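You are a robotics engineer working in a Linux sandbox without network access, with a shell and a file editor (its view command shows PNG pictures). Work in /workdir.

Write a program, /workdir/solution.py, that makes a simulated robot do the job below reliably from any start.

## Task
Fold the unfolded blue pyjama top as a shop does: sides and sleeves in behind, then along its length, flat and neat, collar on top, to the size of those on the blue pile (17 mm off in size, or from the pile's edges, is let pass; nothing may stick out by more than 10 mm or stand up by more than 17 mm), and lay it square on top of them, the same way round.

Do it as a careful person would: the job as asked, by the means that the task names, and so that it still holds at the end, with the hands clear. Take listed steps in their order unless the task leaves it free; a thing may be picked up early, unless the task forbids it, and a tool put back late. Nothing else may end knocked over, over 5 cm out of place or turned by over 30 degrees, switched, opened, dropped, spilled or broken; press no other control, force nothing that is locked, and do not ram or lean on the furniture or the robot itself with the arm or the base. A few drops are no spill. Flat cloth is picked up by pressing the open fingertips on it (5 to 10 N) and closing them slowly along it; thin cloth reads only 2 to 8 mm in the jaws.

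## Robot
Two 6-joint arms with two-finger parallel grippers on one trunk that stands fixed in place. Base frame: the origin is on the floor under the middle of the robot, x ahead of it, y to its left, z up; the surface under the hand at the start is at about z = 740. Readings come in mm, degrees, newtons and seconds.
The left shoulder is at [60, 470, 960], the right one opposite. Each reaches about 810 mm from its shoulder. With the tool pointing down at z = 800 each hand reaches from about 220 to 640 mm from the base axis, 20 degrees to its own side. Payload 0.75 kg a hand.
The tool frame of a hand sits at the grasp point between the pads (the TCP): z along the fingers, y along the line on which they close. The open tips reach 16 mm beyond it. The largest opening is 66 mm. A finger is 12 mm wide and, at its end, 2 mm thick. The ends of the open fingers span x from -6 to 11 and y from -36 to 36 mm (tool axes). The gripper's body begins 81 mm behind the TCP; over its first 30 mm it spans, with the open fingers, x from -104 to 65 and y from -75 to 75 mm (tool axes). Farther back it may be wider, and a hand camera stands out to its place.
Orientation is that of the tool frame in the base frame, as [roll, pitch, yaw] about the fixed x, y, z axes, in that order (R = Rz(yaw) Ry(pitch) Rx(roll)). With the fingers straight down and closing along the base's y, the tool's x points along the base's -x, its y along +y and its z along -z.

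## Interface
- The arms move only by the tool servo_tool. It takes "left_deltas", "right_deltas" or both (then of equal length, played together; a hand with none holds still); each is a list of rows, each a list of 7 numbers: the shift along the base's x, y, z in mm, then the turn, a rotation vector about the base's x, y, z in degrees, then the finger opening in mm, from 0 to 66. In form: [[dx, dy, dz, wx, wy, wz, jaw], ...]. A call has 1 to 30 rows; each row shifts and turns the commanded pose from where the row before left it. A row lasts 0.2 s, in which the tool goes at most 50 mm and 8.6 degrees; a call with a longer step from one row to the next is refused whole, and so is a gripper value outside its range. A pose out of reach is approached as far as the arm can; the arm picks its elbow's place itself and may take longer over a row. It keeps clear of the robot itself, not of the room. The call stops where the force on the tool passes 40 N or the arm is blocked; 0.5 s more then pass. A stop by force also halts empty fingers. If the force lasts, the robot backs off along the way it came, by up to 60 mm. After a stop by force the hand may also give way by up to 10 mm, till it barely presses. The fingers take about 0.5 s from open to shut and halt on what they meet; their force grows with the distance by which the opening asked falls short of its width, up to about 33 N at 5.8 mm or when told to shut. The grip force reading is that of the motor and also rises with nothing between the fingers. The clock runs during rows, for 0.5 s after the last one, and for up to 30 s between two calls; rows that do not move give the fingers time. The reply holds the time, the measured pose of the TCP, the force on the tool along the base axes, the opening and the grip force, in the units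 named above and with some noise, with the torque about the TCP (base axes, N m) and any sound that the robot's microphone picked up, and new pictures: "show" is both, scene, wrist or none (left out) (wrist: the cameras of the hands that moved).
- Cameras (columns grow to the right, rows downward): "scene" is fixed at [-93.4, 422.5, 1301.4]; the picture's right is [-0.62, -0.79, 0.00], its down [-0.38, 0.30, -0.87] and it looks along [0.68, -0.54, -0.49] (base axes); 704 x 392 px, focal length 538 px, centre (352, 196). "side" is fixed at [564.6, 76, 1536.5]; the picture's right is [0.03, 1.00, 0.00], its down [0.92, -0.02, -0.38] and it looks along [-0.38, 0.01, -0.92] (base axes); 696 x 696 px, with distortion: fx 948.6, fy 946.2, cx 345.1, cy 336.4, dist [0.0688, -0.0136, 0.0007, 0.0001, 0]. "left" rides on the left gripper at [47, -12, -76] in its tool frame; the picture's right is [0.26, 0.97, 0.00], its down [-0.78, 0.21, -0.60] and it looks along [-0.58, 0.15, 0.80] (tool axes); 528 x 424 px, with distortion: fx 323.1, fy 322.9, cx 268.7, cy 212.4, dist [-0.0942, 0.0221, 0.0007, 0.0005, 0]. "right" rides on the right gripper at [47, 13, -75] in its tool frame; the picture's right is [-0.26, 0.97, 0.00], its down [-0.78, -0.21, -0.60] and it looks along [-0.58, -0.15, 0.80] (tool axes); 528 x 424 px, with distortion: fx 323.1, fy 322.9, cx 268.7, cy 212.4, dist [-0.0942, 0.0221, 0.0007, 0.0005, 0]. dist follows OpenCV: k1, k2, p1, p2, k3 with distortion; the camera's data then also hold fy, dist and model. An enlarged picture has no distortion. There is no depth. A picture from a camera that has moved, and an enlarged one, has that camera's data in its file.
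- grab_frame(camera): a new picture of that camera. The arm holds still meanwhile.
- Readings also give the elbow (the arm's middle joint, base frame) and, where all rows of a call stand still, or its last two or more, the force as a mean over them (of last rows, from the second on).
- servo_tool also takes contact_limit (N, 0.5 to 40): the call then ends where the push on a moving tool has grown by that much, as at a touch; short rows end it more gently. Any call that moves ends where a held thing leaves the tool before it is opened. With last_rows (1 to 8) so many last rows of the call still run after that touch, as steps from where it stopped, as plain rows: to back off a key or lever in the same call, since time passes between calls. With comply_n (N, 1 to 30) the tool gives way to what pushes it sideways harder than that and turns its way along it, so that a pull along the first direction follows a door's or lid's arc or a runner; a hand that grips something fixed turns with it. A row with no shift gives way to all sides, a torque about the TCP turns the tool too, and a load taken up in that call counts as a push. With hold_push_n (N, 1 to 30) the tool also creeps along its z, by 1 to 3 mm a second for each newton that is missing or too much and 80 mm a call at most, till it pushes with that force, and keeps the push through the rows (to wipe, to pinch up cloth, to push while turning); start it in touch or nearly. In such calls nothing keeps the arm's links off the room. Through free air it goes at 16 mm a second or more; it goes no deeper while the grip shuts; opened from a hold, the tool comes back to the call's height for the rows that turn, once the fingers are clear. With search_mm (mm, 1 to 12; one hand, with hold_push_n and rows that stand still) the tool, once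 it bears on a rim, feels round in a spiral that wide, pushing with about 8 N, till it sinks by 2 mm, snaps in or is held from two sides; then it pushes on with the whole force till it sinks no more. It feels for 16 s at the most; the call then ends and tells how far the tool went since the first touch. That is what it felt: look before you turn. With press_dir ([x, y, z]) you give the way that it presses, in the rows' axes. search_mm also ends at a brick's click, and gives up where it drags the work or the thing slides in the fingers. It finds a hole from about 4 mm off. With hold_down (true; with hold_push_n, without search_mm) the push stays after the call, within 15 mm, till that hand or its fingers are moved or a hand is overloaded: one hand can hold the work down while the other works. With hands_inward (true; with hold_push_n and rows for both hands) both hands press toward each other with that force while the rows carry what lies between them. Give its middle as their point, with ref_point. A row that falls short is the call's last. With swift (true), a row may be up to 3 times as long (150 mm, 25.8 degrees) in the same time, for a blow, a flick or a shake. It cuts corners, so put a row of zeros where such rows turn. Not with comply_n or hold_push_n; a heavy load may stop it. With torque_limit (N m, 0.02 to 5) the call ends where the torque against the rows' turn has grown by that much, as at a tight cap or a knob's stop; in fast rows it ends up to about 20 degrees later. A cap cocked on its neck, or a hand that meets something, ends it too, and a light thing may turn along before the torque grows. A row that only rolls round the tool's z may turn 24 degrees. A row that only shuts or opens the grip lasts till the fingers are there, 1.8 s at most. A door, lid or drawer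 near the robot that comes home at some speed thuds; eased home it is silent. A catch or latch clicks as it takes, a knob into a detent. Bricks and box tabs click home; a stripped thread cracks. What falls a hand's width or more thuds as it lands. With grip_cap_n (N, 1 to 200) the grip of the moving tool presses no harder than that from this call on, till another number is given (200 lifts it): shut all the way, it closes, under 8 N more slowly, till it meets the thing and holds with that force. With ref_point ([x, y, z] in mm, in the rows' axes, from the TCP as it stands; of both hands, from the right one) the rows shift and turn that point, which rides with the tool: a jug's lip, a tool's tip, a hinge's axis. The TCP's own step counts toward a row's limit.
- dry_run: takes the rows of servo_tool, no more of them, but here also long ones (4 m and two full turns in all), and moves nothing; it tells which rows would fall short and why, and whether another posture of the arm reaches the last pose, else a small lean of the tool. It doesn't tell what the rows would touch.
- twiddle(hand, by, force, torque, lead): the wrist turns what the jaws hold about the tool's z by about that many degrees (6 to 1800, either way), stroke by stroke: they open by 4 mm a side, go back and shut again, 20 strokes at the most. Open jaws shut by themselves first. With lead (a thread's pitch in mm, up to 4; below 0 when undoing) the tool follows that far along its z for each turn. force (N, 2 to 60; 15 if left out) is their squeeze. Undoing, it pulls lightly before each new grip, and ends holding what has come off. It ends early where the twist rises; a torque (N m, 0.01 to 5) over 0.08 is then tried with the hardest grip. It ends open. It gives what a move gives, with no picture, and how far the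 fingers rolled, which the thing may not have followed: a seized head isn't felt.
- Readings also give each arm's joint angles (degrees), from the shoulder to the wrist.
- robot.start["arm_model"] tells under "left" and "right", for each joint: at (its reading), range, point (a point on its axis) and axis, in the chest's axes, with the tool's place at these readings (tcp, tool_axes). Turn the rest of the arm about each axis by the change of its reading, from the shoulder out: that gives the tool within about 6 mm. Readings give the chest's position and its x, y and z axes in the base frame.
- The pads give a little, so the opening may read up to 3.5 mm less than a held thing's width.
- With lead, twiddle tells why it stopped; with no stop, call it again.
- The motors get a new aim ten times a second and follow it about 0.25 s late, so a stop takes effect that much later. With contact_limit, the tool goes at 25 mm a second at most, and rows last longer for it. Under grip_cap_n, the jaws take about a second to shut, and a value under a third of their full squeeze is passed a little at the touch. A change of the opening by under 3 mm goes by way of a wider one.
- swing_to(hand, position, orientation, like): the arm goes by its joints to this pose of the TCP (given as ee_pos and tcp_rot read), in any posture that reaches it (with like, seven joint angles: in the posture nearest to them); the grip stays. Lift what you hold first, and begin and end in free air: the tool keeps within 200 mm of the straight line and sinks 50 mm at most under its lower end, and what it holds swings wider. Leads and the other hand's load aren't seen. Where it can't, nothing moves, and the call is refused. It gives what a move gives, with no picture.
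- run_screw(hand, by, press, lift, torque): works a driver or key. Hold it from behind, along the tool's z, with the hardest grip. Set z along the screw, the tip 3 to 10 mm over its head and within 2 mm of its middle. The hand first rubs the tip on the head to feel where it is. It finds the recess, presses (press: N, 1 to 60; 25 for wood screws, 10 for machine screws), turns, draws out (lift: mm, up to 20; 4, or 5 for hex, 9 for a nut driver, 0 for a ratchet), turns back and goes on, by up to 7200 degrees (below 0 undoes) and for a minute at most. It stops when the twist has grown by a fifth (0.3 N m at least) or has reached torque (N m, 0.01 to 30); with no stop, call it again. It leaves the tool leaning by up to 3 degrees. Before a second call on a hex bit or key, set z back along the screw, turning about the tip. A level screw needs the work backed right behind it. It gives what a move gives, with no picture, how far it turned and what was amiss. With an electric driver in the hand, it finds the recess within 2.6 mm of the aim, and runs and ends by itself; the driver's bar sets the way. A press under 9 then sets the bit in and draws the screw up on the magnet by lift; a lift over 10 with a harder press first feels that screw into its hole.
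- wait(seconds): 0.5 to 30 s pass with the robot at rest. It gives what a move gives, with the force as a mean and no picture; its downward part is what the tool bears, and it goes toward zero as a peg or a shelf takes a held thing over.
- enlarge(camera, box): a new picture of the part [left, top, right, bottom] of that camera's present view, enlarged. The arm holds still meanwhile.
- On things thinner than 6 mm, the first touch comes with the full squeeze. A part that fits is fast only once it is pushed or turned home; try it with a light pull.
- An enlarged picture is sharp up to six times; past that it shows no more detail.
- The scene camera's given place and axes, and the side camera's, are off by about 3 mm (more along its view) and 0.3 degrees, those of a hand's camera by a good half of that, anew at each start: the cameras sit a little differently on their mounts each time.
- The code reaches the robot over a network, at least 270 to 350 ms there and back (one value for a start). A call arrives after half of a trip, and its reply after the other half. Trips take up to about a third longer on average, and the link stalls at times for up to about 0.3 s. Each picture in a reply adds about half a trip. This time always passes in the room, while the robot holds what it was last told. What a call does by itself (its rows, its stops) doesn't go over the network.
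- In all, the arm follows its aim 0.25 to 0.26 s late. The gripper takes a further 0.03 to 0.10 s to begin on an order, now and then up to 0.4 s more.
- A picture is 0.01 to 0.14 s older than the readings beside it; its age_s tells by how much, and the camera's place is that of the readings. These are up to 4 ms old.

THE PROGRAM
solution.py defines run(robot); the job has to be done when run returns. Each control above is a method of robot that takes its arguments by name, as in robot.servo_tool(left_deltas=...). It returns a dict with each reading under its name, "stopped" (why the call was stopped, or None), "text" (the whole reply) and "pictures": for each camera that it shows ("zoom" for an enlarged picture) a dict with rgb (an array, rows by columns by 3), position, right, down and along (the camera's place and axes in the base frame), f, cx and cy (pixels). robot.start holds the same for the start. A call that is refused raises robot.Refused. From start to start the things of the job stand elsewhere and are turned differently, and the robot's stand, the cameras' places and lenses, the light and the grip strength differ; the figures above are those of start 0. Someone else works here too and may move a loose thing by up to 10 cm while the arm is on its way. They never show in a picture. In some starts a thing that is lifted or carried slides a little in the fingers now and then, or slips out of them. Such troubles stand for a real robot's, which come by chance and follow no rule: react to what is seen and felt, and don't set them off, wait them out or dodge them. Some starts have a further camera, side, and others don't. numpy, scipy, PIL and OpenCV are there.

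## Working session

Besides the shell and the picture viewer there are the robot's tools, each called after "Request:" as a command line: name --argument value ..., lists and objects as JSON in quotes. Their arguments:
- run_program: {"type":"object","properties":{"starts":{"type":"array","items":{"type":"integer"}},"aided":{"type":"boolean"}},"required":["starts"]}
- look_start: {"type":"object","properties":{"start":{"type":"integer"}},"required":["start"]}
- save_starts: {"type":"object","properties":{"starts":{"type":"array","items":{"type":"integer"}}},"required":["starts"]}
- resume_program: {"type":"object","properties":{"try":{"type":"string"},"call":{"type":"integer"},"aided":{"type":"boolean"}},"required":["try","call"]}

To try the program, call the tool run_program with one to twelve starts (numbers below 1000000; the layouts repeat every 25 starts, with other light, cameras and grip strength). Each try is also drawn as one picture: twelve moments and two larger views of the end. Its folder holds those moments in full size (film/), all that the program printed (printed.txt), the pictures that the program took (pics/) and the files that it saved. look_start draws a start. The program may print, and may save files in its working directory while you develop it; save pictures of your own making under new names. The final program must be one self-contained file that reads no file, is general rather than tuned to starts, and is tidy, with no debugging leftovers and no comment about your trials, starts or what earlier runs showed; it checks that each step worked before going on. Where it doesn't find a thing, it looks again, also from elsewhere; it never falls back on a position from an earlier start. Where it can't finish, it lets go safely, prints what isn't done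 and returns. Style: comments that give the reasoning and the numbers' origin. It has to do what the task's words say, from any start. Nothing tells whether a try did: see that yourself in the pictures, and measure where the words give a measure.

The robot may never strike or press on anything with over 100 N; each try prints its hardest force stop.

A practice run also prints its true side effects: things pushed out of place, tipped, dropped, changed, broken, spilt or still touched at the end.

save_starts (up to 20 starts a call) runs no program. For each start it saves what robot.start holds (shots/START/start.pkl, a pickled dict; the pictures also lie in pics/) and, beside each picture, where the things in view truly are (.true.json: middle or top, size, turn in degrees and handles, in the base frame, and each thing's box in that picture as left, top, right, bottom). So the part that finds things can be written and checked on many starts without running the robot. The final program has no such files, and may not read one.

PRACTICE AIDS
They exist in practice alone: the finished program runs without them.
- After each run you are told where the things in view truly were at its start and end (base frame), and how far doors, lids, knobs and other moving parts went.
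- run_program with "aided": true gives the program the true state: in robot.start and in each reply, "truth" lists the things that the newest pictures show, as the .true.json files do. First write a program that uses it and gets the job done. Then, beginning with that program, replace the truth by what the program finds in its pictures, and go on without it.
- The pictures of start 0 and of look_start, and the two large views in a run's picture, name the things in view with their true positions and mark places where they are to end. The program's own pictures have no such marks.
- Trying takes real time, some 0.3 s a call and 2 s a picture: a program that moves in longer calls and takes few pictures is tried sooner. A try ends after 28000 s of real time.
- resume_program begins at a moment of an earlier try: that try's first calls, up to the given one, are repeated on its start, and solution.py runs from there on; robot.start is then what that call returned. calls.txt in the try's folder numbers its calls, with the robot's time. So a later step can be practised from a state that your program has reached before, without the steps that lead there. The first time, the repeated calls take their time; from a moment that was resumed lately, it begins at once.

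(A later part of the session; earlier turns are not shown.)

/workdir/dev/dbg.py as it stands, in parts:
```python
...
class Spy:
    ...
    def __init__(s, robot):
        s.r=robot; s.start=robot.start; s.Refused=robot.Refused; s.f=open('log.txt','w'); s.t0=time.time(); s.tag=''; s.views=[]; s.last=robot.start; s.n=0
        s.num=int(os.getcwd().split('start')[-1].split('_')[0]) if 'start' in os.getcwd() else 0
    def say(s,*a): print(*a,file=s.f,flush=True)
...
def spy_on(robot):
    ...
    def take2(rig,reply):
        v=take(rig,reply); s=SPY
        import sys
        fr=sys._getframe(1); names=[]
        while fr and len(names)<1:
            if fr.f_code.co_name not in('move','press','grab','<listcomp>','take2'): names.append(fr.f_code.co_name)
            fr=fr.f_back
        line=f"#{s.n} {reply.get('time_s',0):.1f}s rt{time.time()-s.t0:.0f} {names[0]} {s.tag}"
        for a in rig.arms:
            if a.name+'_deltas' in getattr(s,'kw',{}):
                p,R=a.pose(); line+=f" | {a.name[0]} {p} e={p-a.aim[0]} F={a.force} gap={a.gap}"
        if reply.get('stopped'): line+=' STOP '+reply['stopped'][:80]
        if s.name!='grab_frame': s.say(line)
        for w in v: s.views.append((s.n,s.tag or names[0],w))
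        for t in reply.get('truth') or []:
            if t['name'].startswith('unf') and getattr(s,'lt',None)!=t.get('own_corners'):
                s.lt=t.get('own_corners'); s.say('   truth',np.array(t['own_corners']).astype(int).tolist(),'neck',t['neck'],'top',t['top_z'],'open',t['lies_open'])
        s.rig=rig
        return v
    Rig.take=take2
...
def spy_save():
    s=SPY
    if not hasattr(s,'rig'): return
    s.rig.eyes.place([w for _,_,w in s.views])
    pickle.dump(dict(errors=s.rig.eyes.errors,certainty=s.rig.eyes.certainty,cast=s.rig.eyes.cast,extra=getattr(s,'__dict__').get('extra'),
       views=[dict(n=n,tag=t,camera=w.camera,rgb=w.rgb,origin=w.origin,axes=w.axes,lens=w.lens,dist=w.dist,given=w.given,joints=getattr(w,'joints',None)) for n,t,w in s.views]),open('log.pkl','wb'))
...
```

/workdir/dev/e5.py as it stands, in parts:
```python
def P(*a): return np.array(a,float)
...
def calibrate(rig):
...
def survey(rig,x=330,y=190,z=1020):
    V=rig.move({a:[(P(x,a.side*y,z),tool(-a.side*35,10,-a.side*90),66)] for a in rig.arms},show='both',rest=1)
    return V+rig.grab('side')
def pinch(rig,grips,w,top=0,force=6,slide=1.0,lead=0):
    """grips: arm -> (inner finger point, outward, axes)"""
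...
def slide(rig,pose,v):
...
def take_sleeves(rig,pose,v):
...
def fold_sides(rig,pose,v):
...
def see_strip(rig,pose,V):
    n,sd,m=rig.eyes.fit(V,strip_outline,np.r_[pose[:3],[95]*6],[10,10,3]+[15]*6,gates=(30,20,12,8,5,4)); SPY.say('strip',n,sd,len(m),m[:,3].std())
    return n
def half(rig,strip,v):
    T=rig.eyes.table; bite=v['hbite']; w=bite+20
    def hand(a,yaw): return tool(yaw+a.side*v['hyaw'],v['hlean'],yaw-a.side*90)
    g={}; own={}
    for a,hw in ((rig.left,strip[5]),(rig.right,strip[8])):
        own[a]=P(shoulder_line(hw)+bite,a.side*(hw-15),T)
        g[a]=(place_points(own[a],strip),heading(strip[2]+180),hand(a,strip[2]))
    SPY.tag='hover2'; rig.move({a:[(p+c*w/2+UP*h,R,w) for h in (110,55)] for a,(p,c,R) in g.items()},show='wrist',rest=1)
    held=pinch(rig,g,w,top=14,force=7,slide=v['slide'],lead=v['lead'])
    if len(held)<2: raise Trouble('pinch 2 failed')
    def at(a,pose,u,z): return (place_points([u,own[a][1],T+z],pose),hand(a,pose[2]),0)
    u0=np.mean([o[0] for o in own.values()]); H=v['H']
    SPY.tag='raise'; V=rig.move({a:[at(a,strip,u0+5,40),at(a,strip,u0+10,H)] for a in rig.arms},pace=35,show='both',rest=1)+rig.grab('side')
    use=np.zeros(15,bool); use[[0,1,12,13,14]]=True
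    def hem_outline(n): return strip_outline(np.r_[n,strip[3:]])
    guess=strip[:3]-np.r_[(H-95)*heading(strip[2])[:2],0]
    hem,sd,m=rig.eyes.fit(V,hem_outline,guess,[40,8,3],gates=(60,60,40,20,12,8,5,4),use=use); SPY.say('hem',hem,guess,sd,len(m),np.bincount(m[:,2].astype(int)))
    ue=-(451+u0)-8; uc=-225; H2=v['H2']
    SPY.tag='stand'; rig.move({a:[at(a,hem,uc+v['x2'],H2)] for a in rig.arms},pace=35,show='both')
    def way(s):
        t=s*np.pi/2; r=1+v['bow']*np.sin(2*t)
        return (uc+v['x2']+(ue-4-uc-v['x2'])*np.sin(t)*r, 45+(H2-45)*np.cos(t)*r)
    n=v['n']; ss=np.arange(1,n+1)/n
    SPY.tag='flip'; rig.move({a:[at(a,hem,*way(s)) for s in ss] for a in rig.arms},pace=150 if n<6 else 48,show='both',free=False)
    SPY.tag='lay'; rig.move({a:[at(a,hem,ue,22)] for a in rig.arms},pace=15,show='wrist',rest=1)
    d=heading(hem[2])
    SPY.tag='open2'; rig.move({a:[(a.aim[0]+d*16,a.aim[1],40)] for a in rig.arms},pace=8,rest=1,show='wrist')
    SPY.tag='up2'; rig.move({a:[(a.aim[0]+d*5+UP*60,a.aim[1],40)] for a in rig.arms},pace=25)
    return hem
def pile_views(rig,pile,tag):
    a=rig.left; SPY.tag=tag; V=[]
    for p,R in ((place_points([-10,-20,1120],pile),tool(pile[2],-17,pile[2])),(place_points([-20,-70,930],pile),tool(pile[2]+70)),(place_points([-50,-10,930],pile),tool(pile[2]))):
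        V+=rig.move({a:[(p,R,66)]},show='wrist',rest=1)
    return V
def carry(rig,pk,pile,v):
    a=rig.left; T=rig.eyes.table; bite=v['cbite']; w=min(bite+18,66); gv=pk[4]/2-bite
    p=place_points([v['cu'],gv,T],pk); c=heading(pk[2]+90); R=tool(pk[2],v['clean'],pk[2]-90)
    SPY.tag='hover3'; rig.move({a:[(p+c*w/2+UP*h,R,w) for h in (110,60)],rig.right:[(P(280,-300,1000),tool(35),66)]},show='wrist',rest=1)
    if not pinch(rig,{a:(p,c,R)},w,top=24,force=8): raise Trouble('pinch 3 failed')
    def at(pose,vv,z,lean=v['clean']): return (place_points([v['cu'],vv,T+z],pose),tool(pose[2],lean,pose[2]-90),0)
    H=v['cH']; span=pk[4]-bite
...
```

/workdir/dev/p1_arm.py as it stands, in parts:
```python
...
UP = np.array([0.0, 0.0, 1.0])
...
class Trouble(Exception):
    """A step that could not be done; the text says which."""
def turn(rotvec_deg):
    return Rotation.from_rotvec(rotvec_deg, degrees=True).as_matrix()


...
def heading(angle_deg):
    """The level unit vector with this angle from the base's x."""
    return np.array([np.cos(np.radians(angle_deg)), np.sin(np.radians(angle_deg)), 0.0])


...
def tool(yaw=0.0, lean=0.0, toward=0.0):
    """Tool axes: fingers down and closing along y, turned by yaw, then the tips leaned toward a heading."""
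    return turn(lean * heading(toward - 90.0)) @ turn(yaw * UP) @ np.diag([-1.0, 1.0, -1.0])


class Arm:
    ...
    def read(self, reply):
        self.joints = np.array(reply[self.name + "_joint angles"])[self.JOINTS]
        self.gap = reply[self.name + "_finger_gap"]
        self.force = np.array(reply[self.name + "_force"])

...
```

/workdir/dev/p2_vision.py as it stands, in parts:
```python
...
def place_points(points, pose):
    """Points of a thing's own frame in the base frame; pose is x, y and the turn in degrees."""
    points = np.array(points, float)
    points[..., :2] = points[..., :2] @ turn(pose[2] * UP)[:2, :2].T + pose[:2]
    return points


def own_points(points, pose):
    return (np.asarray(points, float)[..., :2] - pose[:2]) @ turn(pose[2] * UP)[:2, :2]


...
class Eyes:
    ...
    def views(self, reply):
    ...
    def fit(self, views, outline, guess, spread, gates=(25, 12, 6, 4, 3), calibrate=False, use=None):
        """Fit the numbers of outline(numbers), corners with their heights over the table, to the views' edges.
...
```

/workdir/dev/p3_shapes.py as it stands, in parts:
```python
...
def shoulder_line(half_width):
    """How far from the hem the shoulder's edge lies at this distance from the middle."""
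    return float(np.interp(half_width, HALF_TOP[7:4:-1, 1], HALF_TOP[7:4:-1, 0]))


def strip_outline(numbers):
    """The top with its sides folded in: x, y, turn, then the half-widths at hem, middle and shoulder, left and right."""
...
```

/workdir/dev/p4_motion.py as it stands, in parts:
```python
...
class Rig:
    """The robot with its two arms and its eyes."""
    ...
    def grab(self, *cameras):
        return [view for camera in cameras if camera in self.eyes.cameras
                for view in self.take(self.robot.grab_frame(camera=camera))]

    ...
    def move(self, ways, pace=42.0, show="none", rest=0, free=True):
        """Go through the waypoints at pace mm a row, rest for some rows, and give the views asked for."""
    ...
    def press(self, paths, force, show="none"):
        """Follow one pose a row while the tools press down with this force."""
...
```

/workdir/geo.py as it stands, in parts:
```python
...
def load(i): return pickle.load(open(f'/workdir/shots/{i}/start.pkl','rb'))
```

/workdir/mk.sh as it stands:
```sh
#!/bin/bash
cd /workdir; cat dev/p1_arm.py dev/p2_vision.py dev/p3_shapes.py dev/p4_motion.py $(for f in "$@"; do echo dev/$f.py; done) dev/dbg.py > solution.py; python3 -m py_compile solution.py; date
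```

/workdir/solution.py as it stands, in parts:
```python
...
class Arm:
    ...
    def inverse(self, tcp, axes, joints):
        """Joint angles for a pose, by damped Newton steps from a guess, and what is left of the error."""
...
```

View /workdir/pics/a.png

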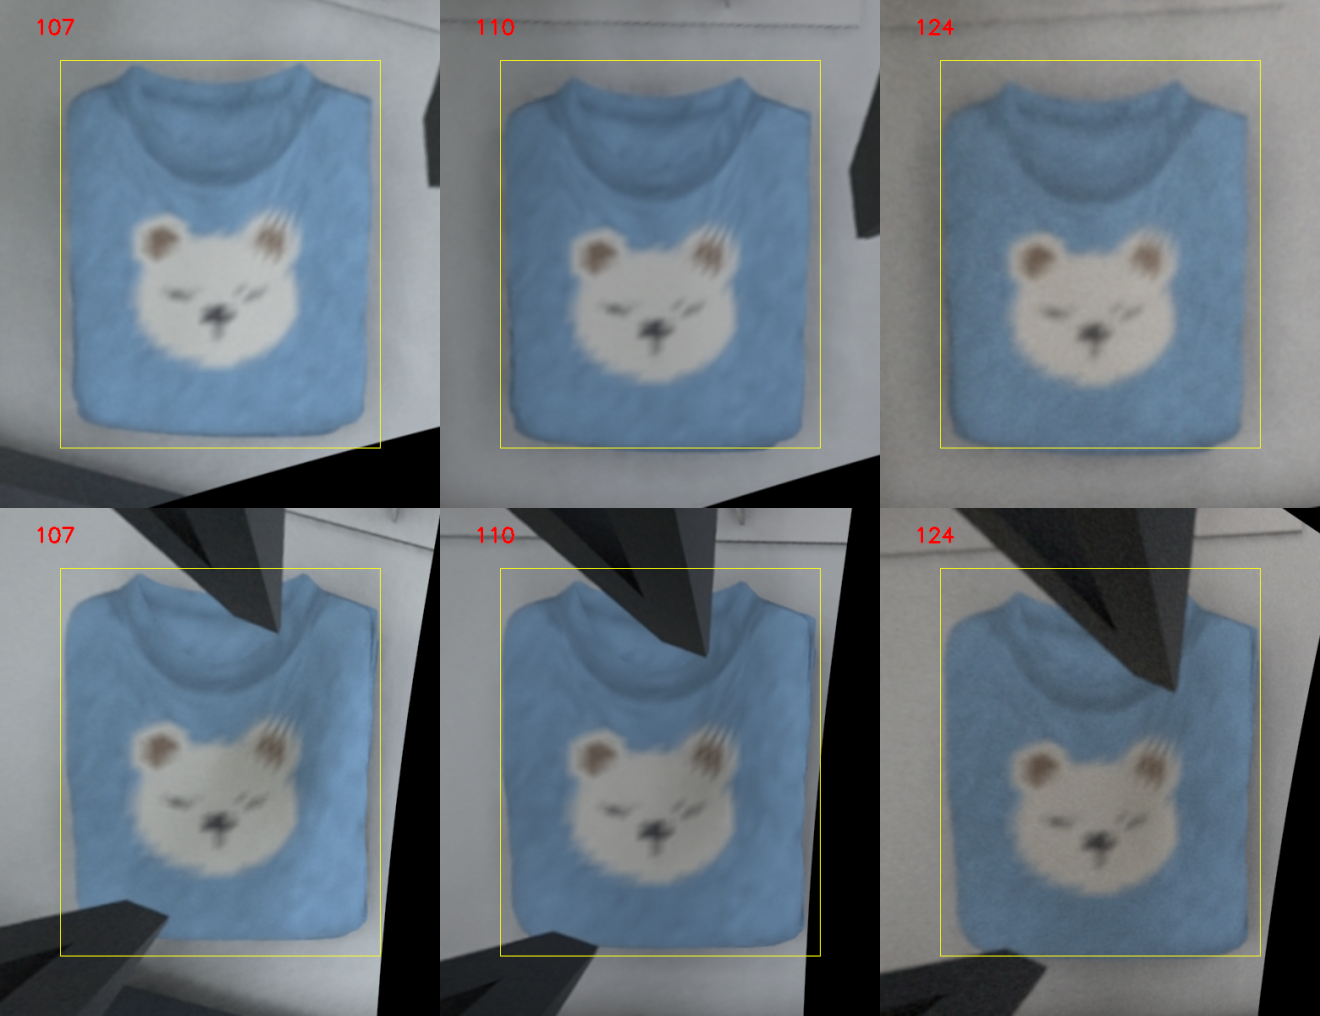

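```bash
cd /workdir && python3 - <<'E'
s=open('dev/e5.py').read()
head=s[:s.index('def half(')]
new='''def half(rig,strip,v):
    T=rig.eyes.table; bite=v['hbite']; w=min(66,bite+20)
    def hand(a,yaw,pitch=0): return turn(pitch*heading(yaw-90))@tool(yaw+a.side*90,v['hlean'],yaw-a.side*90)
    g={}; own={}
    if v['one']:
        own[rig.left]=P(-434+bite,0,T)
    else:
        for a,hw in ((rig.left,strip[5]),(rig.right,strip[8])): own[a]=P(shoulder_line(hw)+bite,a.side*(hw-v['hin']),T)
    arms=list(own)
    for a in arms: g[a]=(place_points(own[a],strip),heading(strip[2]+180),hand(a,strip[2]))
    # the strip's frame is anchored at the collar end
    SPY.tag='hover2'; rig.move({a:[(p+c*w/2+UP*h,R,w) for h in (110,55)] for a,(p,c,R) in g.items()},show='wrist',rest=1)
    held=pinch(rig,g,w,top=14,force=7)
    if len(held)<len(arms): raise Trouble('pinch 2 failed')
    def at(a,pose,u,z,pitch=0): return (place_points([u,own[a][1],T+z],pose),hand(a,pose[2],pitch),0)
    u0=np.mean([o[0] for o in own.values()]); H=v['H']; pt=v['pitch']
    SPY.tag='raise'; V=rig.move({a:[at(a,strip,u0,35),at(a,strip,u0-v['back']*.5,H*.8,pt),at(a,strip,u0-v['back'],H,pt)] for a in arms},pace=35,show='both',rest=1)
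    rig.grab('side')
    use=np.zeros(15,bool); use[[0,1,12,13,14]]=True
    def hem_outline(n): return strip_outline(np.r_[n,strip[3:]])
    guess=strip[:3]-np.r_[(v['back']+.55*H)*heading(strip[2])[:2],0]
    hem,sd,m=rig.eyes.fit(V,hem_outline,guess,[40,8,3],gates=(60,60,40,20,12,8,5,4),use=use); SPY.say('hem',hem,guess,sd,len(m),np.bincount(m[:,2].astype(int)))
    ue=-(451+u0)-8-v['d']; ur=own_points(np.mean([a.aim[0] for a in arms],axis=0),hem)[0]
    ap=-u0+26-240+v['dap']
    knots=np.array([(ur,H),(-240,ap),((ue-240)/2+20,45+(ap-45)*.76),(ue-4,45)])
    arc=np.r_[0,np.cumsum(np.linalg.norm(np.diff(knots,axis=0),axis=1))]; n=v['n']
    from scipy.interpolate import CubicSpline
    sp=CubicSpline(arc/arc[-1],knots)
    SPY.tag='flip'; rig.move({a:[at(a,hem,*sp(s),pt*(1-s)) for s in np.arange(1,n+1)/n] for a in arms},pace=150,show='both',free=False)
    SPY.tag='lay'; rig.move({a:[at(a,hem,ue,22)] for a in arms},pace=15,show='wrist',rest=1)
    d=heading(hem[2]); o=bite+15
    SPY.tag='open2'; rig.move({a:[(a.aim[0]+d*o*.4,a.aim[1],min(o,66))] for a in arms},pace=8,rest=1,show='wrist')
    SPY.tag='up2'; rig.move({a:[(a.aim[0]+d*5+UP*60,a.aim[1],a.jaw)] for a in arms},pace=25)
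    return hem
def pile_views(rig,pile,tag):
    a=rig.left; SPY.tag=tag; V=[]
    for p,R in ((place_points([-10,-20,1120],pile),tool(pile[2],-17,pile[2])),(place_points([-50,-10,930],pile),tool(pile[2]))):
        V+=rig.move({a:[(p,R,66)]},show='wrist',rest=1)
    return V
def profile(rig,pose,z,tag):
    SPY.tag=tag; R=tool(pose[2]+90,45,pose[2]+90)
    rig.move({rig.right:[(place_points([0,-260,z+80],pose),R,66),(place_points([0,-230,z],pose),R,66)]},show='wrist',rest=1)
def carry(rig,pk,pile,v):
    a=rig.left; T=rig.eyes.table; bite=v['cbite']; lean=v['clean']; l=np.radians(lean); cu=v['cu']
    w=min((bite+10)/np.cos(l),66); gv=pk[4]/2-bite
    c=heading(pk[2]+90); R=tool(pk[2],lean,pk[2]-90)
    mid=place_points([cu,gv+w/2*np.cos(l),T+w/2*np.sin(l)],pk)
    SPY.tag='hover3'; rig.move({a:[(mid+UP*h,R,w) for h in (110,55)],rig.right:[(P(280,-300,1000),tool(35),66)]},show='wrist',rest=1)
    z0=max(8,24-w*np.sin(l))
    SPY.tag='down'; rig.move({a:[(mid+UP*z0,R,w)]},pace=15,rest=1,free=False)
    e=mid-a.pose()[0]; e[2]=0
    SPY.tag='press'; rig.press({a:[(a.aim[0]+e*.8,R,w)]*(7+int(z0/3))},8,show='wrist')
    k=4; step=-c*w/2*np.cos(l)-UP*w/2*np.sin(l)
    SPY.tag='close'; rig.press({a:[(a.aim[0]+step*i/k,a.aim[1],w*(1-i/k)) for i in range(1,k+1)]},8,show='wrist')
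    if a.gap<.6: raise Trouble('pinch 3 failed')
    def at(pose,vv,z,lean=lean): return (place_points([cu,vv,T+z],pose),tool(pose[2],lean,pose[2]-90),0)
    H=v['cH']; H1=v['cH1']; l2=min(lean,25)
    SPY.tag='hang'; rig.move({a:[at(pk,gv,30),at(pk,gv+5,H1)]},pace=30,show='both'); rig.grab('side')
    SPY.tag='bring'; rig.move({a:[at(pile,-165,H1),at(pile,-70,H,l2)]},pace=40,show='both')
    ge=gv+v['over']
    SPY.tag='lay3'; rig.move({a:[at(pile,-70+(ge+70)*s,68+(H-68)*z,l2) for s,z in ((.45,1),(.72,.62),(.92,.15),(1,0))]},pace=v['cpace'],show='both',rest=1)
    SPY.tag='watch'; rig.move({rig.right:[(place_points([0,-270,960],pile),tool(pile[2]+90,12,pile[2]+90),66)]},show='wrist',rest=1)
    d=heading(pile[2]+90)
    SPY.tag='open3'; rig.move({a:[(a.aim[0]+d*20,a.aim[1],50)]},pace=8,rest=1,show='wrist')
    SPY.tag='up3'; rig.move({a:[(a.aim[0]+d*12+UP*70,a.aim[1],50)]},pace=25)
BASE=dict(bite=26,slide=1.0,lead=0,hem=690,pu=-170,pv=125,pf=4,vc=94,du=-20,bulge=5,peak=.6,hbite=25,hin=15,hlean=22,one=False,H=150,back=60,pitch=20,dap=0,n=3,d=8,
  cbite=35,clean=20,cu=-14,cH=160,cH1=120,over=0,cpace=25)
VAR={107:dict(),
 118:dict(n=4,clean=35,cbite=28),
 124:dict(H=120,back=80,clean=45,cbite=25),
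 101:dict(H=180,back=40,cH=180,cbite=28),
 110:dict(H=120,back=80,n=4,peak=.85,cH=140,clean=35),
 114:dict(n=6,peak=.85,clean=45,cbite=32,cH=180),
 100:dict(dap=-30,bulge=0,peak=.45,cH=180,clean=35),
 120:dict(one=True,hbite=58,H=130,back=75,n=4,cbite=24),
 102:dict(one=True,hbite=58,H=130,back=75,n=7,du=-26,vc=96,clean=35,cbite=22),
 123:dict(dap=-30,H=120,back=80,peak=.45,cu=-22,cH=195,cpace=45),
}
def main(robot):
    rig=Rig(robot); rig.V0=rig.eyes.views(robot.start); v=dict(BASE,**VAR[robot.num])
    t=max([t for t in robot.start['truth'] if t['name'].startswith('folded')],key=lambda t:t['centre'][2]); pile=P(*t['centre'][:2],t['yaw']+90)
    pose=calibrate(rig)
    v['y']=min(0,pile[1]-95/np.cos(np.radians(pile[2]))+np.tan(np.radians(pile[2]))*(353-pile[0])-303)
    pose=slide(rig,pose,v)
    take_sleeves(rig,pose,v)
    pose=fold_sides(rig,pose,v)
    SPY.tag='survey1'; strip=see_strip(rig,pose,survey(rig))
    hem=half(rig,strip,v)
    SPY.tag='survey2'; V=survey(rig,x=330)
    pk,sd,m=rig.eyes.fit(V,packet_outline,np.r_[place_points([-108,0],hem),hem[2],216,190],[25,10,4,15,15],gates=(40,30,20,12,8,5)); SPY.say('packet',pk,sd,len(m))
    profile(rig,pk,785,'prof2')
    carry(rig,pk,pile,v)
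    profile(rig,pile,830,'prof3')
    pile_views(rig,pile,'pile1'); rig.grab('scene')
'''
open('dev/e6.py','w').write(head+new)
d=open('dev/dbg.py').read()
d=d.replace("""'open',t['lies_open'])
""","""'open',t['lies_open'])
            s.truths.append((s.n,s.tag,t))
""").replace("s.views=[];","s.views=[]; s.truths=[];").replace("dict(errors=","dict(truths=s.truths,errors=")
open('dev/dbg.py','w').write(d)
E
./mk.sh e6 && for s in 107 120 123 124; do python3 fake.py $s 2>&1 | tail -5; tail -2 /tmp/fake_start$s/log.txt | cut -c1-200; done
```

```text
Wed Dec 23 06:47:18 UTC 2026
unreachable left [207.1  15.6 863.7] 2.935585331094668
unreachable left [191.8  11.6 890.5] 3.3367701459206507
#48 98.6s rt4 pile_views pile1 | l [ 334.8  358.3 1106.5] e=[ 13.3 -19.8 -13.5] F=[-0.4 -0.1 -0.2] gap=66.0
#49 100.6s rt4 pile_views pile1 | l [270.8 374.8 933.3] e=[-9.5 -2.6  3.3] F=[-0.4 -0.1 -0.2] gap=66.0
unreachable left [231.1 -20.6 853.7] 4.69793974557509
unreachable left [223.2 -21.6 866. ] 6.1272741420891546
unreachable left [199.2 -25.3 890.2] 5.757255697046082
unreachable left [178.7 -30.7 909.1] 5.937612713626888
unreachable left [178.7 -30.7 909.1] 5.937612713626983
#48 97.8s rt3 pile_views pile1 | l [ 322.7  341.5 1109.7] e=[  7.8 -17.1 -10.3] F=[-0.4 -0.8 -0.4] gap=66.0
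#49 99.8s rt3 pile_views pile1 | l [266.6 369.2 935.3] e=[-9.  -1.5  5.3] F=[-0.4 -0.8 -0.4] gap=66.0
unreachable left [234.   -0.9 857.5] 1.5209734228595329
unreachable left [213.4  -4.5 876.7] 4.001158093451938
unreachable left [184.5 -12.5 901.6] 3.956651738990943
unreachable left [184.5 -12.5 901.6] 3.956651738990963
#48 96.0s rt4 pile_views pile1 | l [ 352.3  310.4 1104.3] e=[  6.2 -18.1 -15.7] F=[ 0.3 -0.3  0.2] gap=66.0
#49 98.0s rt4 pile_views pile1 | l [296.6 334.2 934.5] e=[-8.9 -2.2  4.5] F=[ 0.3 -0.3  0.2] gap=66.0
unreachable left [212.1 -14.9 832. ] 7.3653388852158
unreachable left [203.4 -17.5 844.7] 11.632197441868707
unreachable left [187. -22. 862.] 12.71773914056587
unreachable left [159.1 -29.5 886.2] 10.106971835749814
unreachable left [140.7 -34.4 902.2] 5.502022463081812
#48 100.8s rt4 pile_views pile1 | l [ 326.   356.4 1111.4] e=[  0.1 -12.2  -8.6] F=[-0.6  0.5  0.7] gap=66.0
#49 102.8s rt4 pile_views pile1 | l [277.9 379.1 935.5] e=[-8.6 -1.5  5.5] F=[-0.6  0.5  0.7] gap=66.0
```

```bash
cd /workdir && sed -i 's/@tool(yaw+a.side\*90,v\[.hlean.\],yaw-a.side\*90)/@tool(yaw+a.side*(90-1.1*pitch),v["hlean"],yaw-a.side*90)/' dev/e6.py && grep -n "def hand" dev/e6.py && ./mk.sh e6 && for s in 107 118 124 101 110 114 100 120 102 123; do echo $s; python3 fake.py $s 2>&1 | tail -4; grep -c Trace /tmp/fake_start$s/log.txt; done
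```

```text
79:    def hand(a,yaw,pitch=0): return turn(pitch*heading(yaw-90))@tool(yaw+a.side*(90-1.1*pitch),v["hlean"],yaw-a.side*90)
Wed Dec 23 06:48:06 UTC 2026
107
0
118
0
124
unreachable left [186.8 -22.6 869.1] 6.599190360636502
unreachable left [160.5 -29.3 889.8] 5.220239196456814
unreachable left [140.7 -34.4 902.2] 5.501446798321195
unreachable left [140.7 -34.4 902.2] 5.501446798320999
0
101
0
110
unreachable left [172.6  14.1 886.5] 4.745968702844293
unreachable left [152.   12.  900.8] 5.525738769311441
unreachable left [152.   12.  900.8] 5.525738769311384
0
114
0
100
jump right [296.2  61.6 842.1] [ -2.  -17.4  30.8   0.4 -14.9  -5.2]
unreachable left [194.4  98.6 934.7] 3.420178555243285
unreachable left [194.4  98.6 934.7] 3.4201785552432074
0
120
0
102
jump right [216.5 112.1 954.4] [  1.5  16.5 -30.3  -0.3  12.6  -1.5]
0
123
unreachable left [204.2  -6.2 885.2] 3.2220753753476665
unreachable left [184.4 -12.5 901.6] 3.9533357870060524
unreachable left [184.4 -12.5 901.6] 3.9533357870062646
0
```

```bash
cd /workdir && grep -E "raise|close|hover2" /tmp/fake_start124/log.txt | cut -c1-220; python3 - <<'E'
import pickle,numpy as np
g={}; exec(open('/workdir/solution.py').read(),g)
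st=pickle.load(open('shots/24/start.pkl','rb')); tool,turn,heading=g['tool'],g['turn'],g['heading']
for name in ('left','right'):
  a=g['Arm'](name,st); print(a.limits)
  q=a.joints
  for x,z,pitch in ((280,780,0),(260,820,10),(240,840,20),(200,860,20),(180,860,20)):
    R=turn(pitch*heading(-90))@tool(a.side*(90-1.1*pitch),22,-a.side*90)
    tip=np.array([x,a.side*70-15,z]); q,e=a.inverse(tip-16*R[:,2],R,q); print(name,x,z,pitch,q,round(e,1))
E
```

```text
#12 24.2s rt2 pinch close | l [243.4 162.7 743.3] e=[  5.8 -19.7  -0. ] F=[-0.6  0.5  0.7] gap=3 | r [ 375.6 -293.6  743.3] e=[-6.1 19.5 -0. ] F=[-0.1 -0.1  0.1] gap=3
#23 49.2s rt2 half hover2 | l [197.2 -11.1 777. ] e=[ -3.7   5.3 -18. ] F=[-0.6  0.5  0.7] gap=45.0 | r [ 251.8 -190.4  782.2] e=[ -3.4  -8.5 -12.9] F=[-0.1 -0.1  0.1] gap=45.0
#26 55.4s rt3 pinch close | l [221.4 -10.7 758.9] e=[21.5  6.4  0. ] F=[-0.6  0.5  0.7] gap=3 | r [ 275.7 -175.5  758.9] e=[21.5  6.9  0. ] F=[-0.1 -0.1  0.1] gap=3
#27 58.0s rt3 half raise | l [147.9 -36.7 887.5] e=[-0.4 -5.  27.5] F=[-0.6  0.5  0.7] gap=3 | r [ 192.2 -194.3  879.7] e=[-5.1  4.6 19.7] F=[-0.1 -0.1  0.1] gap=3
#39 82.8s rt4 carry close | l [511.7  -7.9 745.1] e=[  5.  -16.9 -17.4] F=[-0.6  0.5  0.7] gap=3
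[[-175. -104.    2. -175. -105. -175.]
 [ 175.   70.  178.  175.  126.  175.]]
left 280 780 0 [ 56.6  27.9 108.5  26.6  27.4 124.6] 0.0
left 260 820 10 [ 63.7  19.3 114.3   3.4  22.4 137.8] 0.0
left 240 840 20 [ 71.5  14.9 118.6 -29.8  21.4 161. ] 0.0
left 200 860 20 [ 77.9  10.7 120.  -31.5  26.2 167.5] 0.0
left 180 860 20 [ 81.2  10.2 120.8 -33.8  27.4 172.5] 0.0
[[-175. -104.    2. -175. -105. -175.]
 [ 175.   70.  178.  175.  126.  175.]]
right 280 780 0 [ 54.1  24.8 114.5  30.5  25.7 118.2] 0.0
right 260 820 10 [ 61.5  15.6 120.5   6.3  20.  133. ] 0.0
right 240 840 20 [ 69.9  10.9 125.  -31.5  18.8 161.5] 0.0
right 200 860 20 [ 76.8   6.3 126.4 -33.   24.1 168.4] 0.0
right 180 860 20 [ 80.4   5.7 127.3 -35.6  25.4 174. ] 0.0
```

Request:
run_program --starts '[107,118,124,101,110,114,100,120,102,123]' --aided true

```text
start 107: the program ran to its end; ended at 117 s after 50 calls; force stops 0; side effects: none; picture: runs/010_start107/film.png
truly, at the start (base frame, mm): unfolded blue pyjama top middle [420.0, -24.0, 742.0], its own corners (two of the hem, then the upper outer ends) [[613.0, 186.0, 742.0], [681.0, -140.0, 742.0], [359.0, -295.0, 743.0], [256.0, 200.0, 743.0]], the middle of its top edge [221.0, -65.0, 742.0], 100% lying open; folded blue pyjama top middle [326.0, 400.0, 771.0], turned -75.0 degrees; folded blue pyjama top middle [325.0, 409.0, 750.0], turned -78.0 degrees
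truly, at the end (base frame, mm): unfolded blue pyjama top middle [325.0, 390.0, 796.0], its own corners (two of the hem, then the upper outer ends) [[389.0, 444.0, 784.0], [438.0, 324.0, 780.0], [326.0, 373.0, 811.0], [359.0, 366.0, 790.0]], the middle of its top edge [415.0, 414.0, 794.0], 27% lying open; folded blue pyjama top middle [326.0, 400.0, 771.0], turned -75.0 degrees; folded blue pyjama top middle [325.0, 409.0, 750.0], turned -78.0 degrees; parcel leaflet middle [591.0, 470.0, 873.0], turned 90.0 degrees
truly, parts that move: small brown box back top flap turns from 90 (shut) to 0 (open) degrees: 0 at the start, 0 to 0 on the way, 0 at the end; small brown box right top flap turns from 90 (shut) to 0 (open) degrees: -0 at the start, -0 to -0 on the way, -0 at the end; small brown box front top flap turns from 90 (shut) to 0 (open) degrees: 0 at the start, 0 to 0 on the way, 0 at the end; small brown box left top flap turns from 90 (shut) to 0 (open) degrees: 0 at the start, 0 to 0 on the way, 0 at the end; small brown box left wall turns from 90 (shut) to 0 (open) degrees: 2 at the start, 2 to 2 on the way, 2 at the end; small brown box back wall turns from 90 (shut) to 0 (open) degrees: 178 at the start, 178 to 178 on the way, 178 at the end

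start 118: the program ran to its end; ended at 120 s after 50 calls; force stops 0; side effects: none; picture: runs/010_start118/film.png
truly, at the start (base frame, mm): unfolded blue pyjama top middle [432.0, -21.0, 742.0], its own corners (two of the hem, then the upper outer ends) [[661.0, 148.0, 742.0], [665.0, -185.0, 742.0], [322.0, -274.0, 742.0], [314.0, 230.0, 743.0]], the middle of its top edge [229.0, -24.0, 742.0], 100% lying open; folded blue pyjama top middle [344.0, 369.0, 771.0], turned -88.0 degrees; folded blue pyjama top middle [343.0, 373.0, 750.0], turned -90.0 degrees
truly, at the end (base frame, mm): unfolded blue pyjama top middle [349.0, 313.0, 783.0], its own corners (two of the hem, then the upper outer ends) [[458.0, 250.0, 750.0], [383.0, 160.0, 746.0], [372.0, 276.0, 779.0], [358.0, 320.0, 797.0]], the middle of its top edge [411.0, 341.0, 795.0], 32% lying open; folded blue pyjama top middle [344.0, 372.0, 771.0], turned -88.0 degrees; folded blue pyjama top middle [343.0, 375.0, 750.0], turned -91.0 degrees; parcel leaflet middle [591.0, 470.0, 873.0], turned 90.0 degrees
truly, parts that move: small brown box back top flap turns from 90 (shut) to 0 (open) degrees: 0 at the start, 0 to 0 on the way, 0 at the end; small brown box right top flap turns from 90 (shut) to 0 (open) degrees: -0 at the start, -0 to -0 on the way, -0 at the end; small brown box front top flap turns from 90 (shut) to 0 (open) degrees: 0 at the start, 0 to 0 on the way, 0 at the end; small brown box left top flap turns from 90 (shut) to 0 (open) degrees: 0 at the start, 0 to 0 on the way, 0 at the end

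start 124: the program ran to its end; ended at 118 s after 50 calls; force stops 0; side effects: none; picture: runs/010_start124/film.png
truly, at the start (base frame, mm): unfolded blue pyjama top middle [410.0, -38.0, 742.0], its own corners (two of the hem, then the upper outer ends) [[586.0, 187.0, 742.0], [679.0, -132.0, 742.0], [371.0, -312.0, 743.0], [229.0, 172.0, 743.0]], the middle of its top edge [215.0, -95.0, 742.0], 100% lying open; folded blue pyjama top middle [336.0, 388.0, 771.0], turned -93.0 degrees; folded blue pyjama top middle [335.0, 388.0, 750.0], turned -96.0 degrees; parcel leaflet middle [591.0, 470.0, 873.0], turned 90.0 degrees
truly, at the end (base frame, mm): unfolded blue pyjama top middle [323.0, 341.0, 784.0], its own corners (two of the hem, then the upper outer ends) [[395.0, 443.0, 785.0], [436.0, 298.0, 759.0], [365.0, 327.0, 814.0], [373.0, 335.0, 815.0]], the middle of its top edge [401.0, 286.0, 796.0], 26% lying open; folded blue pyjama top middle [338.0, 416.0, 771.0], turned -95.0 degrees; folded blue pyjama top middle [335.0, 402.0, 750.0], turned -96.0 degrees; parcel leaflet middle [591.0, 470.0, 873.0], turned 90.0 degrees
truly, parts that move: small brown box back top flap turns from 90 (shut) to 0 (open) degrees: 0 at the start, 0 to 0 on the way, 0 at the end; small brown box right top flap turns from 90 (shut) to 0 (open) degrees: -0 at the start, -0 to -0 on the way, -0 at the end; small brown box front top flap turns from 90 (shut) to 0 (open) degrees: 0 at the start, 0 to 0 on the way, 0 at the end; small brown box left top flap turns from 90 (shut) to 0 (open) degrees: 0 at the start, 0 to 0 on the way, 0 at the end; small brown box left wall turns from 90 (shut) to 0 (open) degrees: 2 at the start, 2 to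 2 on the way, 2 at the end; small brown box back wall turns from 90 (shut) to 0 (open) degrees: 178 at the start, 178 to 178 on the way, 178 at the end
  return _methods._mean(a, axis=axis, dtype=dtype,
  ret = ret.dtype.type(ret / rcount)

start 101: the program ran to its end; ended at 119 s after 50 calls; force stops 0; side effects: none; picture: runs/010_start101/film.png
truly, at the start (base frame, mm): unfolded blue pyjama top middle [436.0, -69.0, 742.0], its own corners (two of the hem, then the upper outer ends) [[628.0, 142.0, 742.0], [697.0, -184.0, 742.0], [376.0, -339.0, 743.0], [273.0, 154.0, 742.0]], the middle of its top edge [238.0, -110.0, 742.0], 100% lying open; folded blue pyjama top middle [328.0, 397.0, 771.0], turned -67.0 degrees; folded blue pyjama top middle [325.0, 400.0, 750.0], turned -70.0 degrees; parcel leaflet middle [591.0, 420.0, 873.0], turned 90.0 degrees
truly, at the end (base frame, mm): unfolded blue pyjama top middle [335.0, 381.0, 793.0], its own corners (two of the hem, then the upper outer ends) [[372.0, 435.0, 785.0], [469.0, 317.0, 763.0], [397.0, 355.0, 804.0], [344.0, 466.0, 806.0]], the middle of its top edge [411.0, 422.0, 797.0], 29% lying open; folded blue pyjama top middle [328.0, 397.0, 771.0], turned -67.0 degrees; folded blue pyjama top middle [325.0, 400.0, 750.0], turned -70.0 degrees; parcel leaflet middle [593.0, 419.0, 873.0], turned 90.0 degrees
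truly, parts that move: small brown box back top flap turns from 90 (shut) to 0 (open) degrees: 0 at the start, 0 to 0 on the way, 0 at the end; small brown box right top flap turns from 90 (shut) to 0 (open) degrees: -0 at the start, -0 to -0 on the way, -0 at the end; small brown box left top flap turns from 90 (shut) to 0 (open) degrees: 0 at the start, 0 to 0 on the way, 0 at the end; small brown box front top flap turns from 90 (shut) to 0 (open) degrees: 0 at the start, 0 to 0 on the way, 0 at the end

start 110: the program ran to its end; ended at 120 s after 50 calls; force stops 0; side effects: none; picture: runs/010_start110/film.png
truly, at the start (base frame, mm): unfolded blue pyjama top middle [407.0, -57.0, 742.0], its own corners (two of the hem, then the upper outer ends) [[639.0, 109.0, 742.0], [638.0, -224.0, 742.0], [291.0, -309.0, 743.0], [293.0, 195.0, 743.0]], the middle of its top edge [204.0, -57.0, 742.0], 100% lying open; folded blue pyjama top middle [343.0, 382.0, 771.0], turned -89.0 degrees; folded blue pyjama top middle [342.0, 385.0, 750.0], turned -92.0 degrees; parcel leaflet middle [591.0, 470.0, 873.0], turned 90.0 degrees
truly, at the end (base frame, mm): unfolded blue pyjama top middle [344.0, 367.0, 796.0], its own corners (two of the hem, then the upper outer ends) [[394.0, 390.0, 787.0], [442.0, 282.0, 778.0], [375.0, 388.0, 796.0], [371.0, 411.0, 793.0]], the middle of its top edge [435.0, 354.0, 791.0], 26% lying open; folded blue pyjama top middle [343.0, 382.0, 771.0], turned -89.0 degrees; folded blue pyjama top middle [342.0, 385.0, 750.0], turned -92.0 degrees; parcel leaflet middle [591.0, 470.0, 873.0], turned 90.0 degrees
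truly, parts that move: small brown box back top flap turns from 90 (shut) to 0 (open) degrees: 0 at the start, 0 to 0 on the way, 0 at the end; small brown box right top flap turns from 90 (shut) to 0 (open) degrees: -0 at the start, -0 to -0 on the way, -0 at the end; small brown box front top flap turns from 90 (shut) to 0 (open) degrees: 0 at the start, 0 to 0 on the way, 0 at the end; small brown box left top flap turns from 90 (shut) to 0 (open) degrees: 0 at the start, 0 to 0 on the way, 0 at the end; small brown box back wall turns from 90 (shut) to 0 (open) degrees: 178 at the start, 178 to 178 on the way, 178 at the end; small brown box left wall turns from 90 (shut) to 0 (open) degrees: 2 at the start, 2 to 2 on the way, 2 at the end

start 114: the program ran to its end; ended at 63 s after 27 calls; force stops 0; side effects: pyjama top is still touched; picture: runs/010_start114/film.png
truly, at the start (base frame, mm): unfolded blue pyjama top middle [474.0, -83.0, 742.0], its own corners (two of the hem, then the upper outer ends) [[715.0, 70.0, 742.0], [695.0, -262.0, 742.0], [345.0, -328.0, 743.0], [374.0, 176.0, 743.0]], the middle of its top edge [271.0, -71.0, 742.0], 100% lying open; folded blue pyjama top middle [348.0, 359.0, 771.0], turned -86.0 degrees; folded blue pyjama top middle [349.0, 364.0, 750.0], turned -88.0 degrees
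truly, at the end (base frame, mm): unfolded blue pyjama top middle [456.0, -53.0, 748.0], its own corners (two of the hem, then the upper outer ends) [[676.0, 42.0, 748.0], [684.0, -126.0, 747.0], [338.0, -8.0, 750.0], [338.0, -106.0, 756.0]], the middle of its top edge [264.0, -67.0, 758.0], 54% lying open; folded blue pyjama top middle [348.0, 359.0, 771.0], turned -86.0 degrees; folded blue pyjama top middle [349.0, 364.0, 750.0], turned -88.0 degrees
truly, parts that move: small brown box back top flap turns from 90 (shut) to 0 (open) degrees: 0 at the start, 0 to 0 on the way, 0 at the end; small brown box right top flap turns from 90 (shut) to 0 (open) degrees: -0 at the start, -0 to -0 on the way, -0 at the end; small brown box front top flap turns from 90 (shut) to 0 (open) degrees: 0 at the start, 0 to 0 on the way, 0 at the end; small brown box left top flap turns from 90 (shut) to 0 (open) degrees: 0 at the start, 0 to 0 on the way, 0 at the end; small brown box back wall turns from 90 (shut) to 0 (open) degrees: 178 at the start, 178 to 178 on the way, 178 at the end; small brown box left wall turns from 90 (shut) to 0 (open) degrees: 2 at the start, 2 to 2 on the way, 2 at the end
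^^^^^^^^^^^^^^^^^^^^^^^^^^^^^^^^^^^^^^^^^^^^^^^^^^^^^^^
  File "solution.py", line 474, in move
    raise Trouble("a move was stopped: " + reply["stopped"])
<run_path>.Trouble: a move was stopped: stopped in row 4 (left hand): the held thing left the tool; the commanded pose is now the measured one

start 100: the program ran to its end; ended at 121 s after 50 calls; force stops 0; side effects: none; picture: runs/010_start100/film.png
truly, at the start (base frame, mm): unfolded blue pyjama top middle [436.0, 49.0, 742.0], its own corners (two of the hem, then the upper outer ends) [[648.0, 240.0, 742.0], [684.0, -91.0, 742.0], [349.0, -214.0, 743.0], [295.0, 288.0, 743.0]], the middle of its top edge [234.0, 27.0, 742.0], 100% lying open; folded blue pyjama top middle [361.0, 475.0, 771.0], turned -84.0 degrees; folded blue pyjama top middle [361.0, 482.0, 750.0], turned -87.0 degrees
truly, at the end (base frame, mm): unfolded blue pyjama top middle [358.0, 451.0, 794.0], its own corners (two of the hem, then the upper outer ends) [[410.0, 509.0, 783.0], [480.0, 374.0, 764.0], [391.0, 434.0, 793.0], [376.0, 424.0, 786.0]], the middle of its top edge [439.0, 467.0, 804.0], 27% lying open; folded blue pyjama top middle [361.0, 475.0, 771.0], turned -84.0 degrees; folded blue pyjama top middle [361.0, 482.0, 750.0], turned -87.0 degrees; parcel leaflet middle [641.0, 520.0, 873.0], turned 90.0 degrees
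truly, parts that move: small brown box left top flap turns from 90 (shut) to 0 (open) degrees: 0 at the start, 0 to 0 on the way, 0 at the end; small brown box front top flap turns from 90 (shut) to 0 (open) degrees: 0 at the start, 0 to 0 on the way, 0 at the end; small brown box back top flap turns from 90 (shut) to 0 (open) degrees: 0 at the start, 0 to 0 on the way, 0 at the end; small brown box right top flap turns from 90 (shut) to 0 (open) degrees: -0 at the start, -0 to -0 on the way, -0 at the end; small brown box back wall turns from 90 (shut) to 0 (open) degrees: 178 at the start, 178 to 178 on the way, 178 at the end

start 120: the program ran to its end; ended at 116 s after 50 calls; force stops 0; side effects: none; picture: runs/010_start120/film.png
truly, at the start (base frame, mm): unfolded blue pyjama top middle [415.0, -1.0, 742.0], its own corners (two of the hem, then the upper outer ends) [[628.0, 189.0, 742.0], [663.0, -142.0, 742.0], [327.0, -264.0, 743.0], [274.0, 238.0, 743.0]], the middle of its top edge [213.0, -22.0, 742.0], 100% lying open; folded blue pyjama top middle [326.0, 378.0, 771.0], turned -93.0 degrees; folded blue pyjama top middle [325.0, 378.0, 750.0], turned -96.0 degrees; parcel leaflet middle [591.0, 470.0, 873.0], turned 90.0 degrees
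truly, at the end (base frame, mm): unfolded blue pyjama top middle [309.0, 336.0, 792.0], its own corners (two of the hem, then the upper outer ends) [[395.0, 387.0, 785.0], [442.0, 285.0, 775.0], [384.0, 293.0, 784.0], [302.0, 320.0, 805.0]], the middle of its top edge [343.0, 304.0, 799.0], 26% lying open; folded blue pyjama top middle [329.0, 403.0, 771.0], turned -99.0 degrees; folded blue pyjama top middle [325.0, 388.0, 750.0], turned -98.0 degrees; parcel leaflet middle [591.0, 470.0, 873.0], turned 90.0 degrees
truly, parts that move: small brown box back top flap turns from 90 (shut) to 0 (open) degrees: 0 at the start, 0 to 0 on the way, 0 at the end; small brown box right top flap turns from 90 (shut) to 0 (open) degrees: -0 at the start, -0 to -0 on the way, -0 at the end; small brown box front top flap turns from 90 (shut) to 0 (open) degrees: 0 at the start, 0 to 0 on the way, 0 at the end; small brown box left top flap turns from 90 (shut) to 0 (open) degrees: 0 at the start, 0 to 0 on the way, 0 at the end; small brown box left wall turns from 90 (shut) to 0 (open) degrees: 2 at the start, 2 to 2 on the way, 2 at the end; small brown box back wall turns from 90 (shut) to 0 (open) degrees: 178 at the start, 178 to 178 on the way, 178 at the end

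start 102: the program ran to its end; ended at 115 s after 50 calls; force stops 0; side effects: none; picture: runs/010_start102/film.png
truly, at the start (base frame, mm): unfolded blue pyjama top middle [437.0, -27.0, 742.0], its own corners (two of the hem, then the upper outer ends) [[647.0, 166.0, 742.0], [687.0, -164.0, 742.0], [354.0, -291.0, 743.0], [292.0, 210.0, 743.0]], the middle of its top edge [236.0, -52.0, 742.0], 100% lying open; folded blue pyjama top middle [332.0, 406.0, 771.0], turned -115.0 degrees; folded blue pyjama top middle [330.0, 415.0, 750.0], turned -118.0 degrees; parcel leaflet middle [591.0, 470.0, 873.0], turned 90.0 degrees
truly, at the end (base frame, mm): unfolded blue pyjama top middle [321.0, 325.0, 775.0], its own corners (two of the hem, then the upper outer ends) [[477.0, 236.0, 751.0], [314.0, 130.0, 747.0], [338.0, 270.0, 754.0], [363.0, 432.0, 796.0]], the middle of its top edge [337.0, 348.0, 799.0], 44% lying open; folded blue pyjama top middle [332.0, 406.0, 771.0], turned -115.0 degrees; folded blue pyjama top middle [330.0, 415.0, 750.0], turned -118.0 degrees; parcel leaflet middle [591.0, 470.0, 873.0], turned 90.0 degrees
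truly, parts that move: small brown box back top flap turns from 90 (shut) to 0 (open) degrees: 0 at the start, 0 to 0 on the way, 0 at the end; small brown box right top flap turns from 90 (shut) to 0 (open) degrees: -0 at the start, -0 to -0 on the way, -0 at the end; small brown box front top flap turns from 90 (shut) to 0 (open) degrees: 0 at the start, 0 to 0 on the way, 0 at the end; small brown box left top flap turns from 90 (shut) to 0 (open) degrees: 0 at the start, 0 to 0 on the way, 0 at the end; small brown box left wall turns from 90 (shut) to 0 (open) degrees: 2 at the start, 2 to 2 on the way, 2 at the end; small brown box back wall turns from 90 (shut) to 0 (open) degrees: 178 at the start, 178 to 178 on the way, 178 at the end

start 123: the program ran to its end; ended at 115 s after 50 calls; force stops 0; side effects: none; picture: runs/010_start123/film.png
truly, at the start (base frame, mm): unfolded blue pyjama top middle [445.0, -57.0, 742.0], its own corners (two of the hem, then the upper outer ends) [[656.0, 135.0, 742.0], [694.0, -196.0, 742.0], [359.0, -321.0, 743.0], [302.0, 181.0, 743.0]], the middle of its top edge [243.0, -80.0, 742.0], 100% lying open; folded blue pyjama top middle [355.0, 349.0, 771.0], turned -87.0 degrees; folded blue pyjama top middle [354.0, 354.0, 750.0], turned -90.0 degrees
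truly, at the end (base frame, mm): unfolded blue pyjama top middle [355.0, 325.0, 790.0], its own corners (two of the hem, then the upper outer ends) [[407.0, 393.0, 787.0], [471.0, 240.0, 761.0], [367.0, 250.0, 778.0], [390.0, 305.0, 787.0]], the middle of its top edge [439.0, 356.0, 795.0], 29% lying open; folded blue pyjama top middle [355.0, 349.0, 771.0], turned -87.0 degrees; folded blue pyjama top middle [354.0, 354.0, 750.0], turned -90.0 degrees; parcel leaflet middle [641.0, 420.0, 873.0], turned 90.0 degrees
truly, parts that move: small brown box left top flap turns from 90 (shut) to 0 (open) degrees: 0 at the start, 0 to 0 on the way, 0 at the end; small brown box front top flap turns from 90 (shut) to 0 (open) degrees: 0 at the start, 0 to 0 on the way, 0 at the end; small brown box back top flap turns from 90 (shut) to 0 (open) degrees: 0 at the start, 0 to 0 on the way, 0 at the end; small brown box right top flap turns from 90 (shut) to 0 (open) degrees: -0 at the start, -0 to -0 on the way, -0 at the end
```

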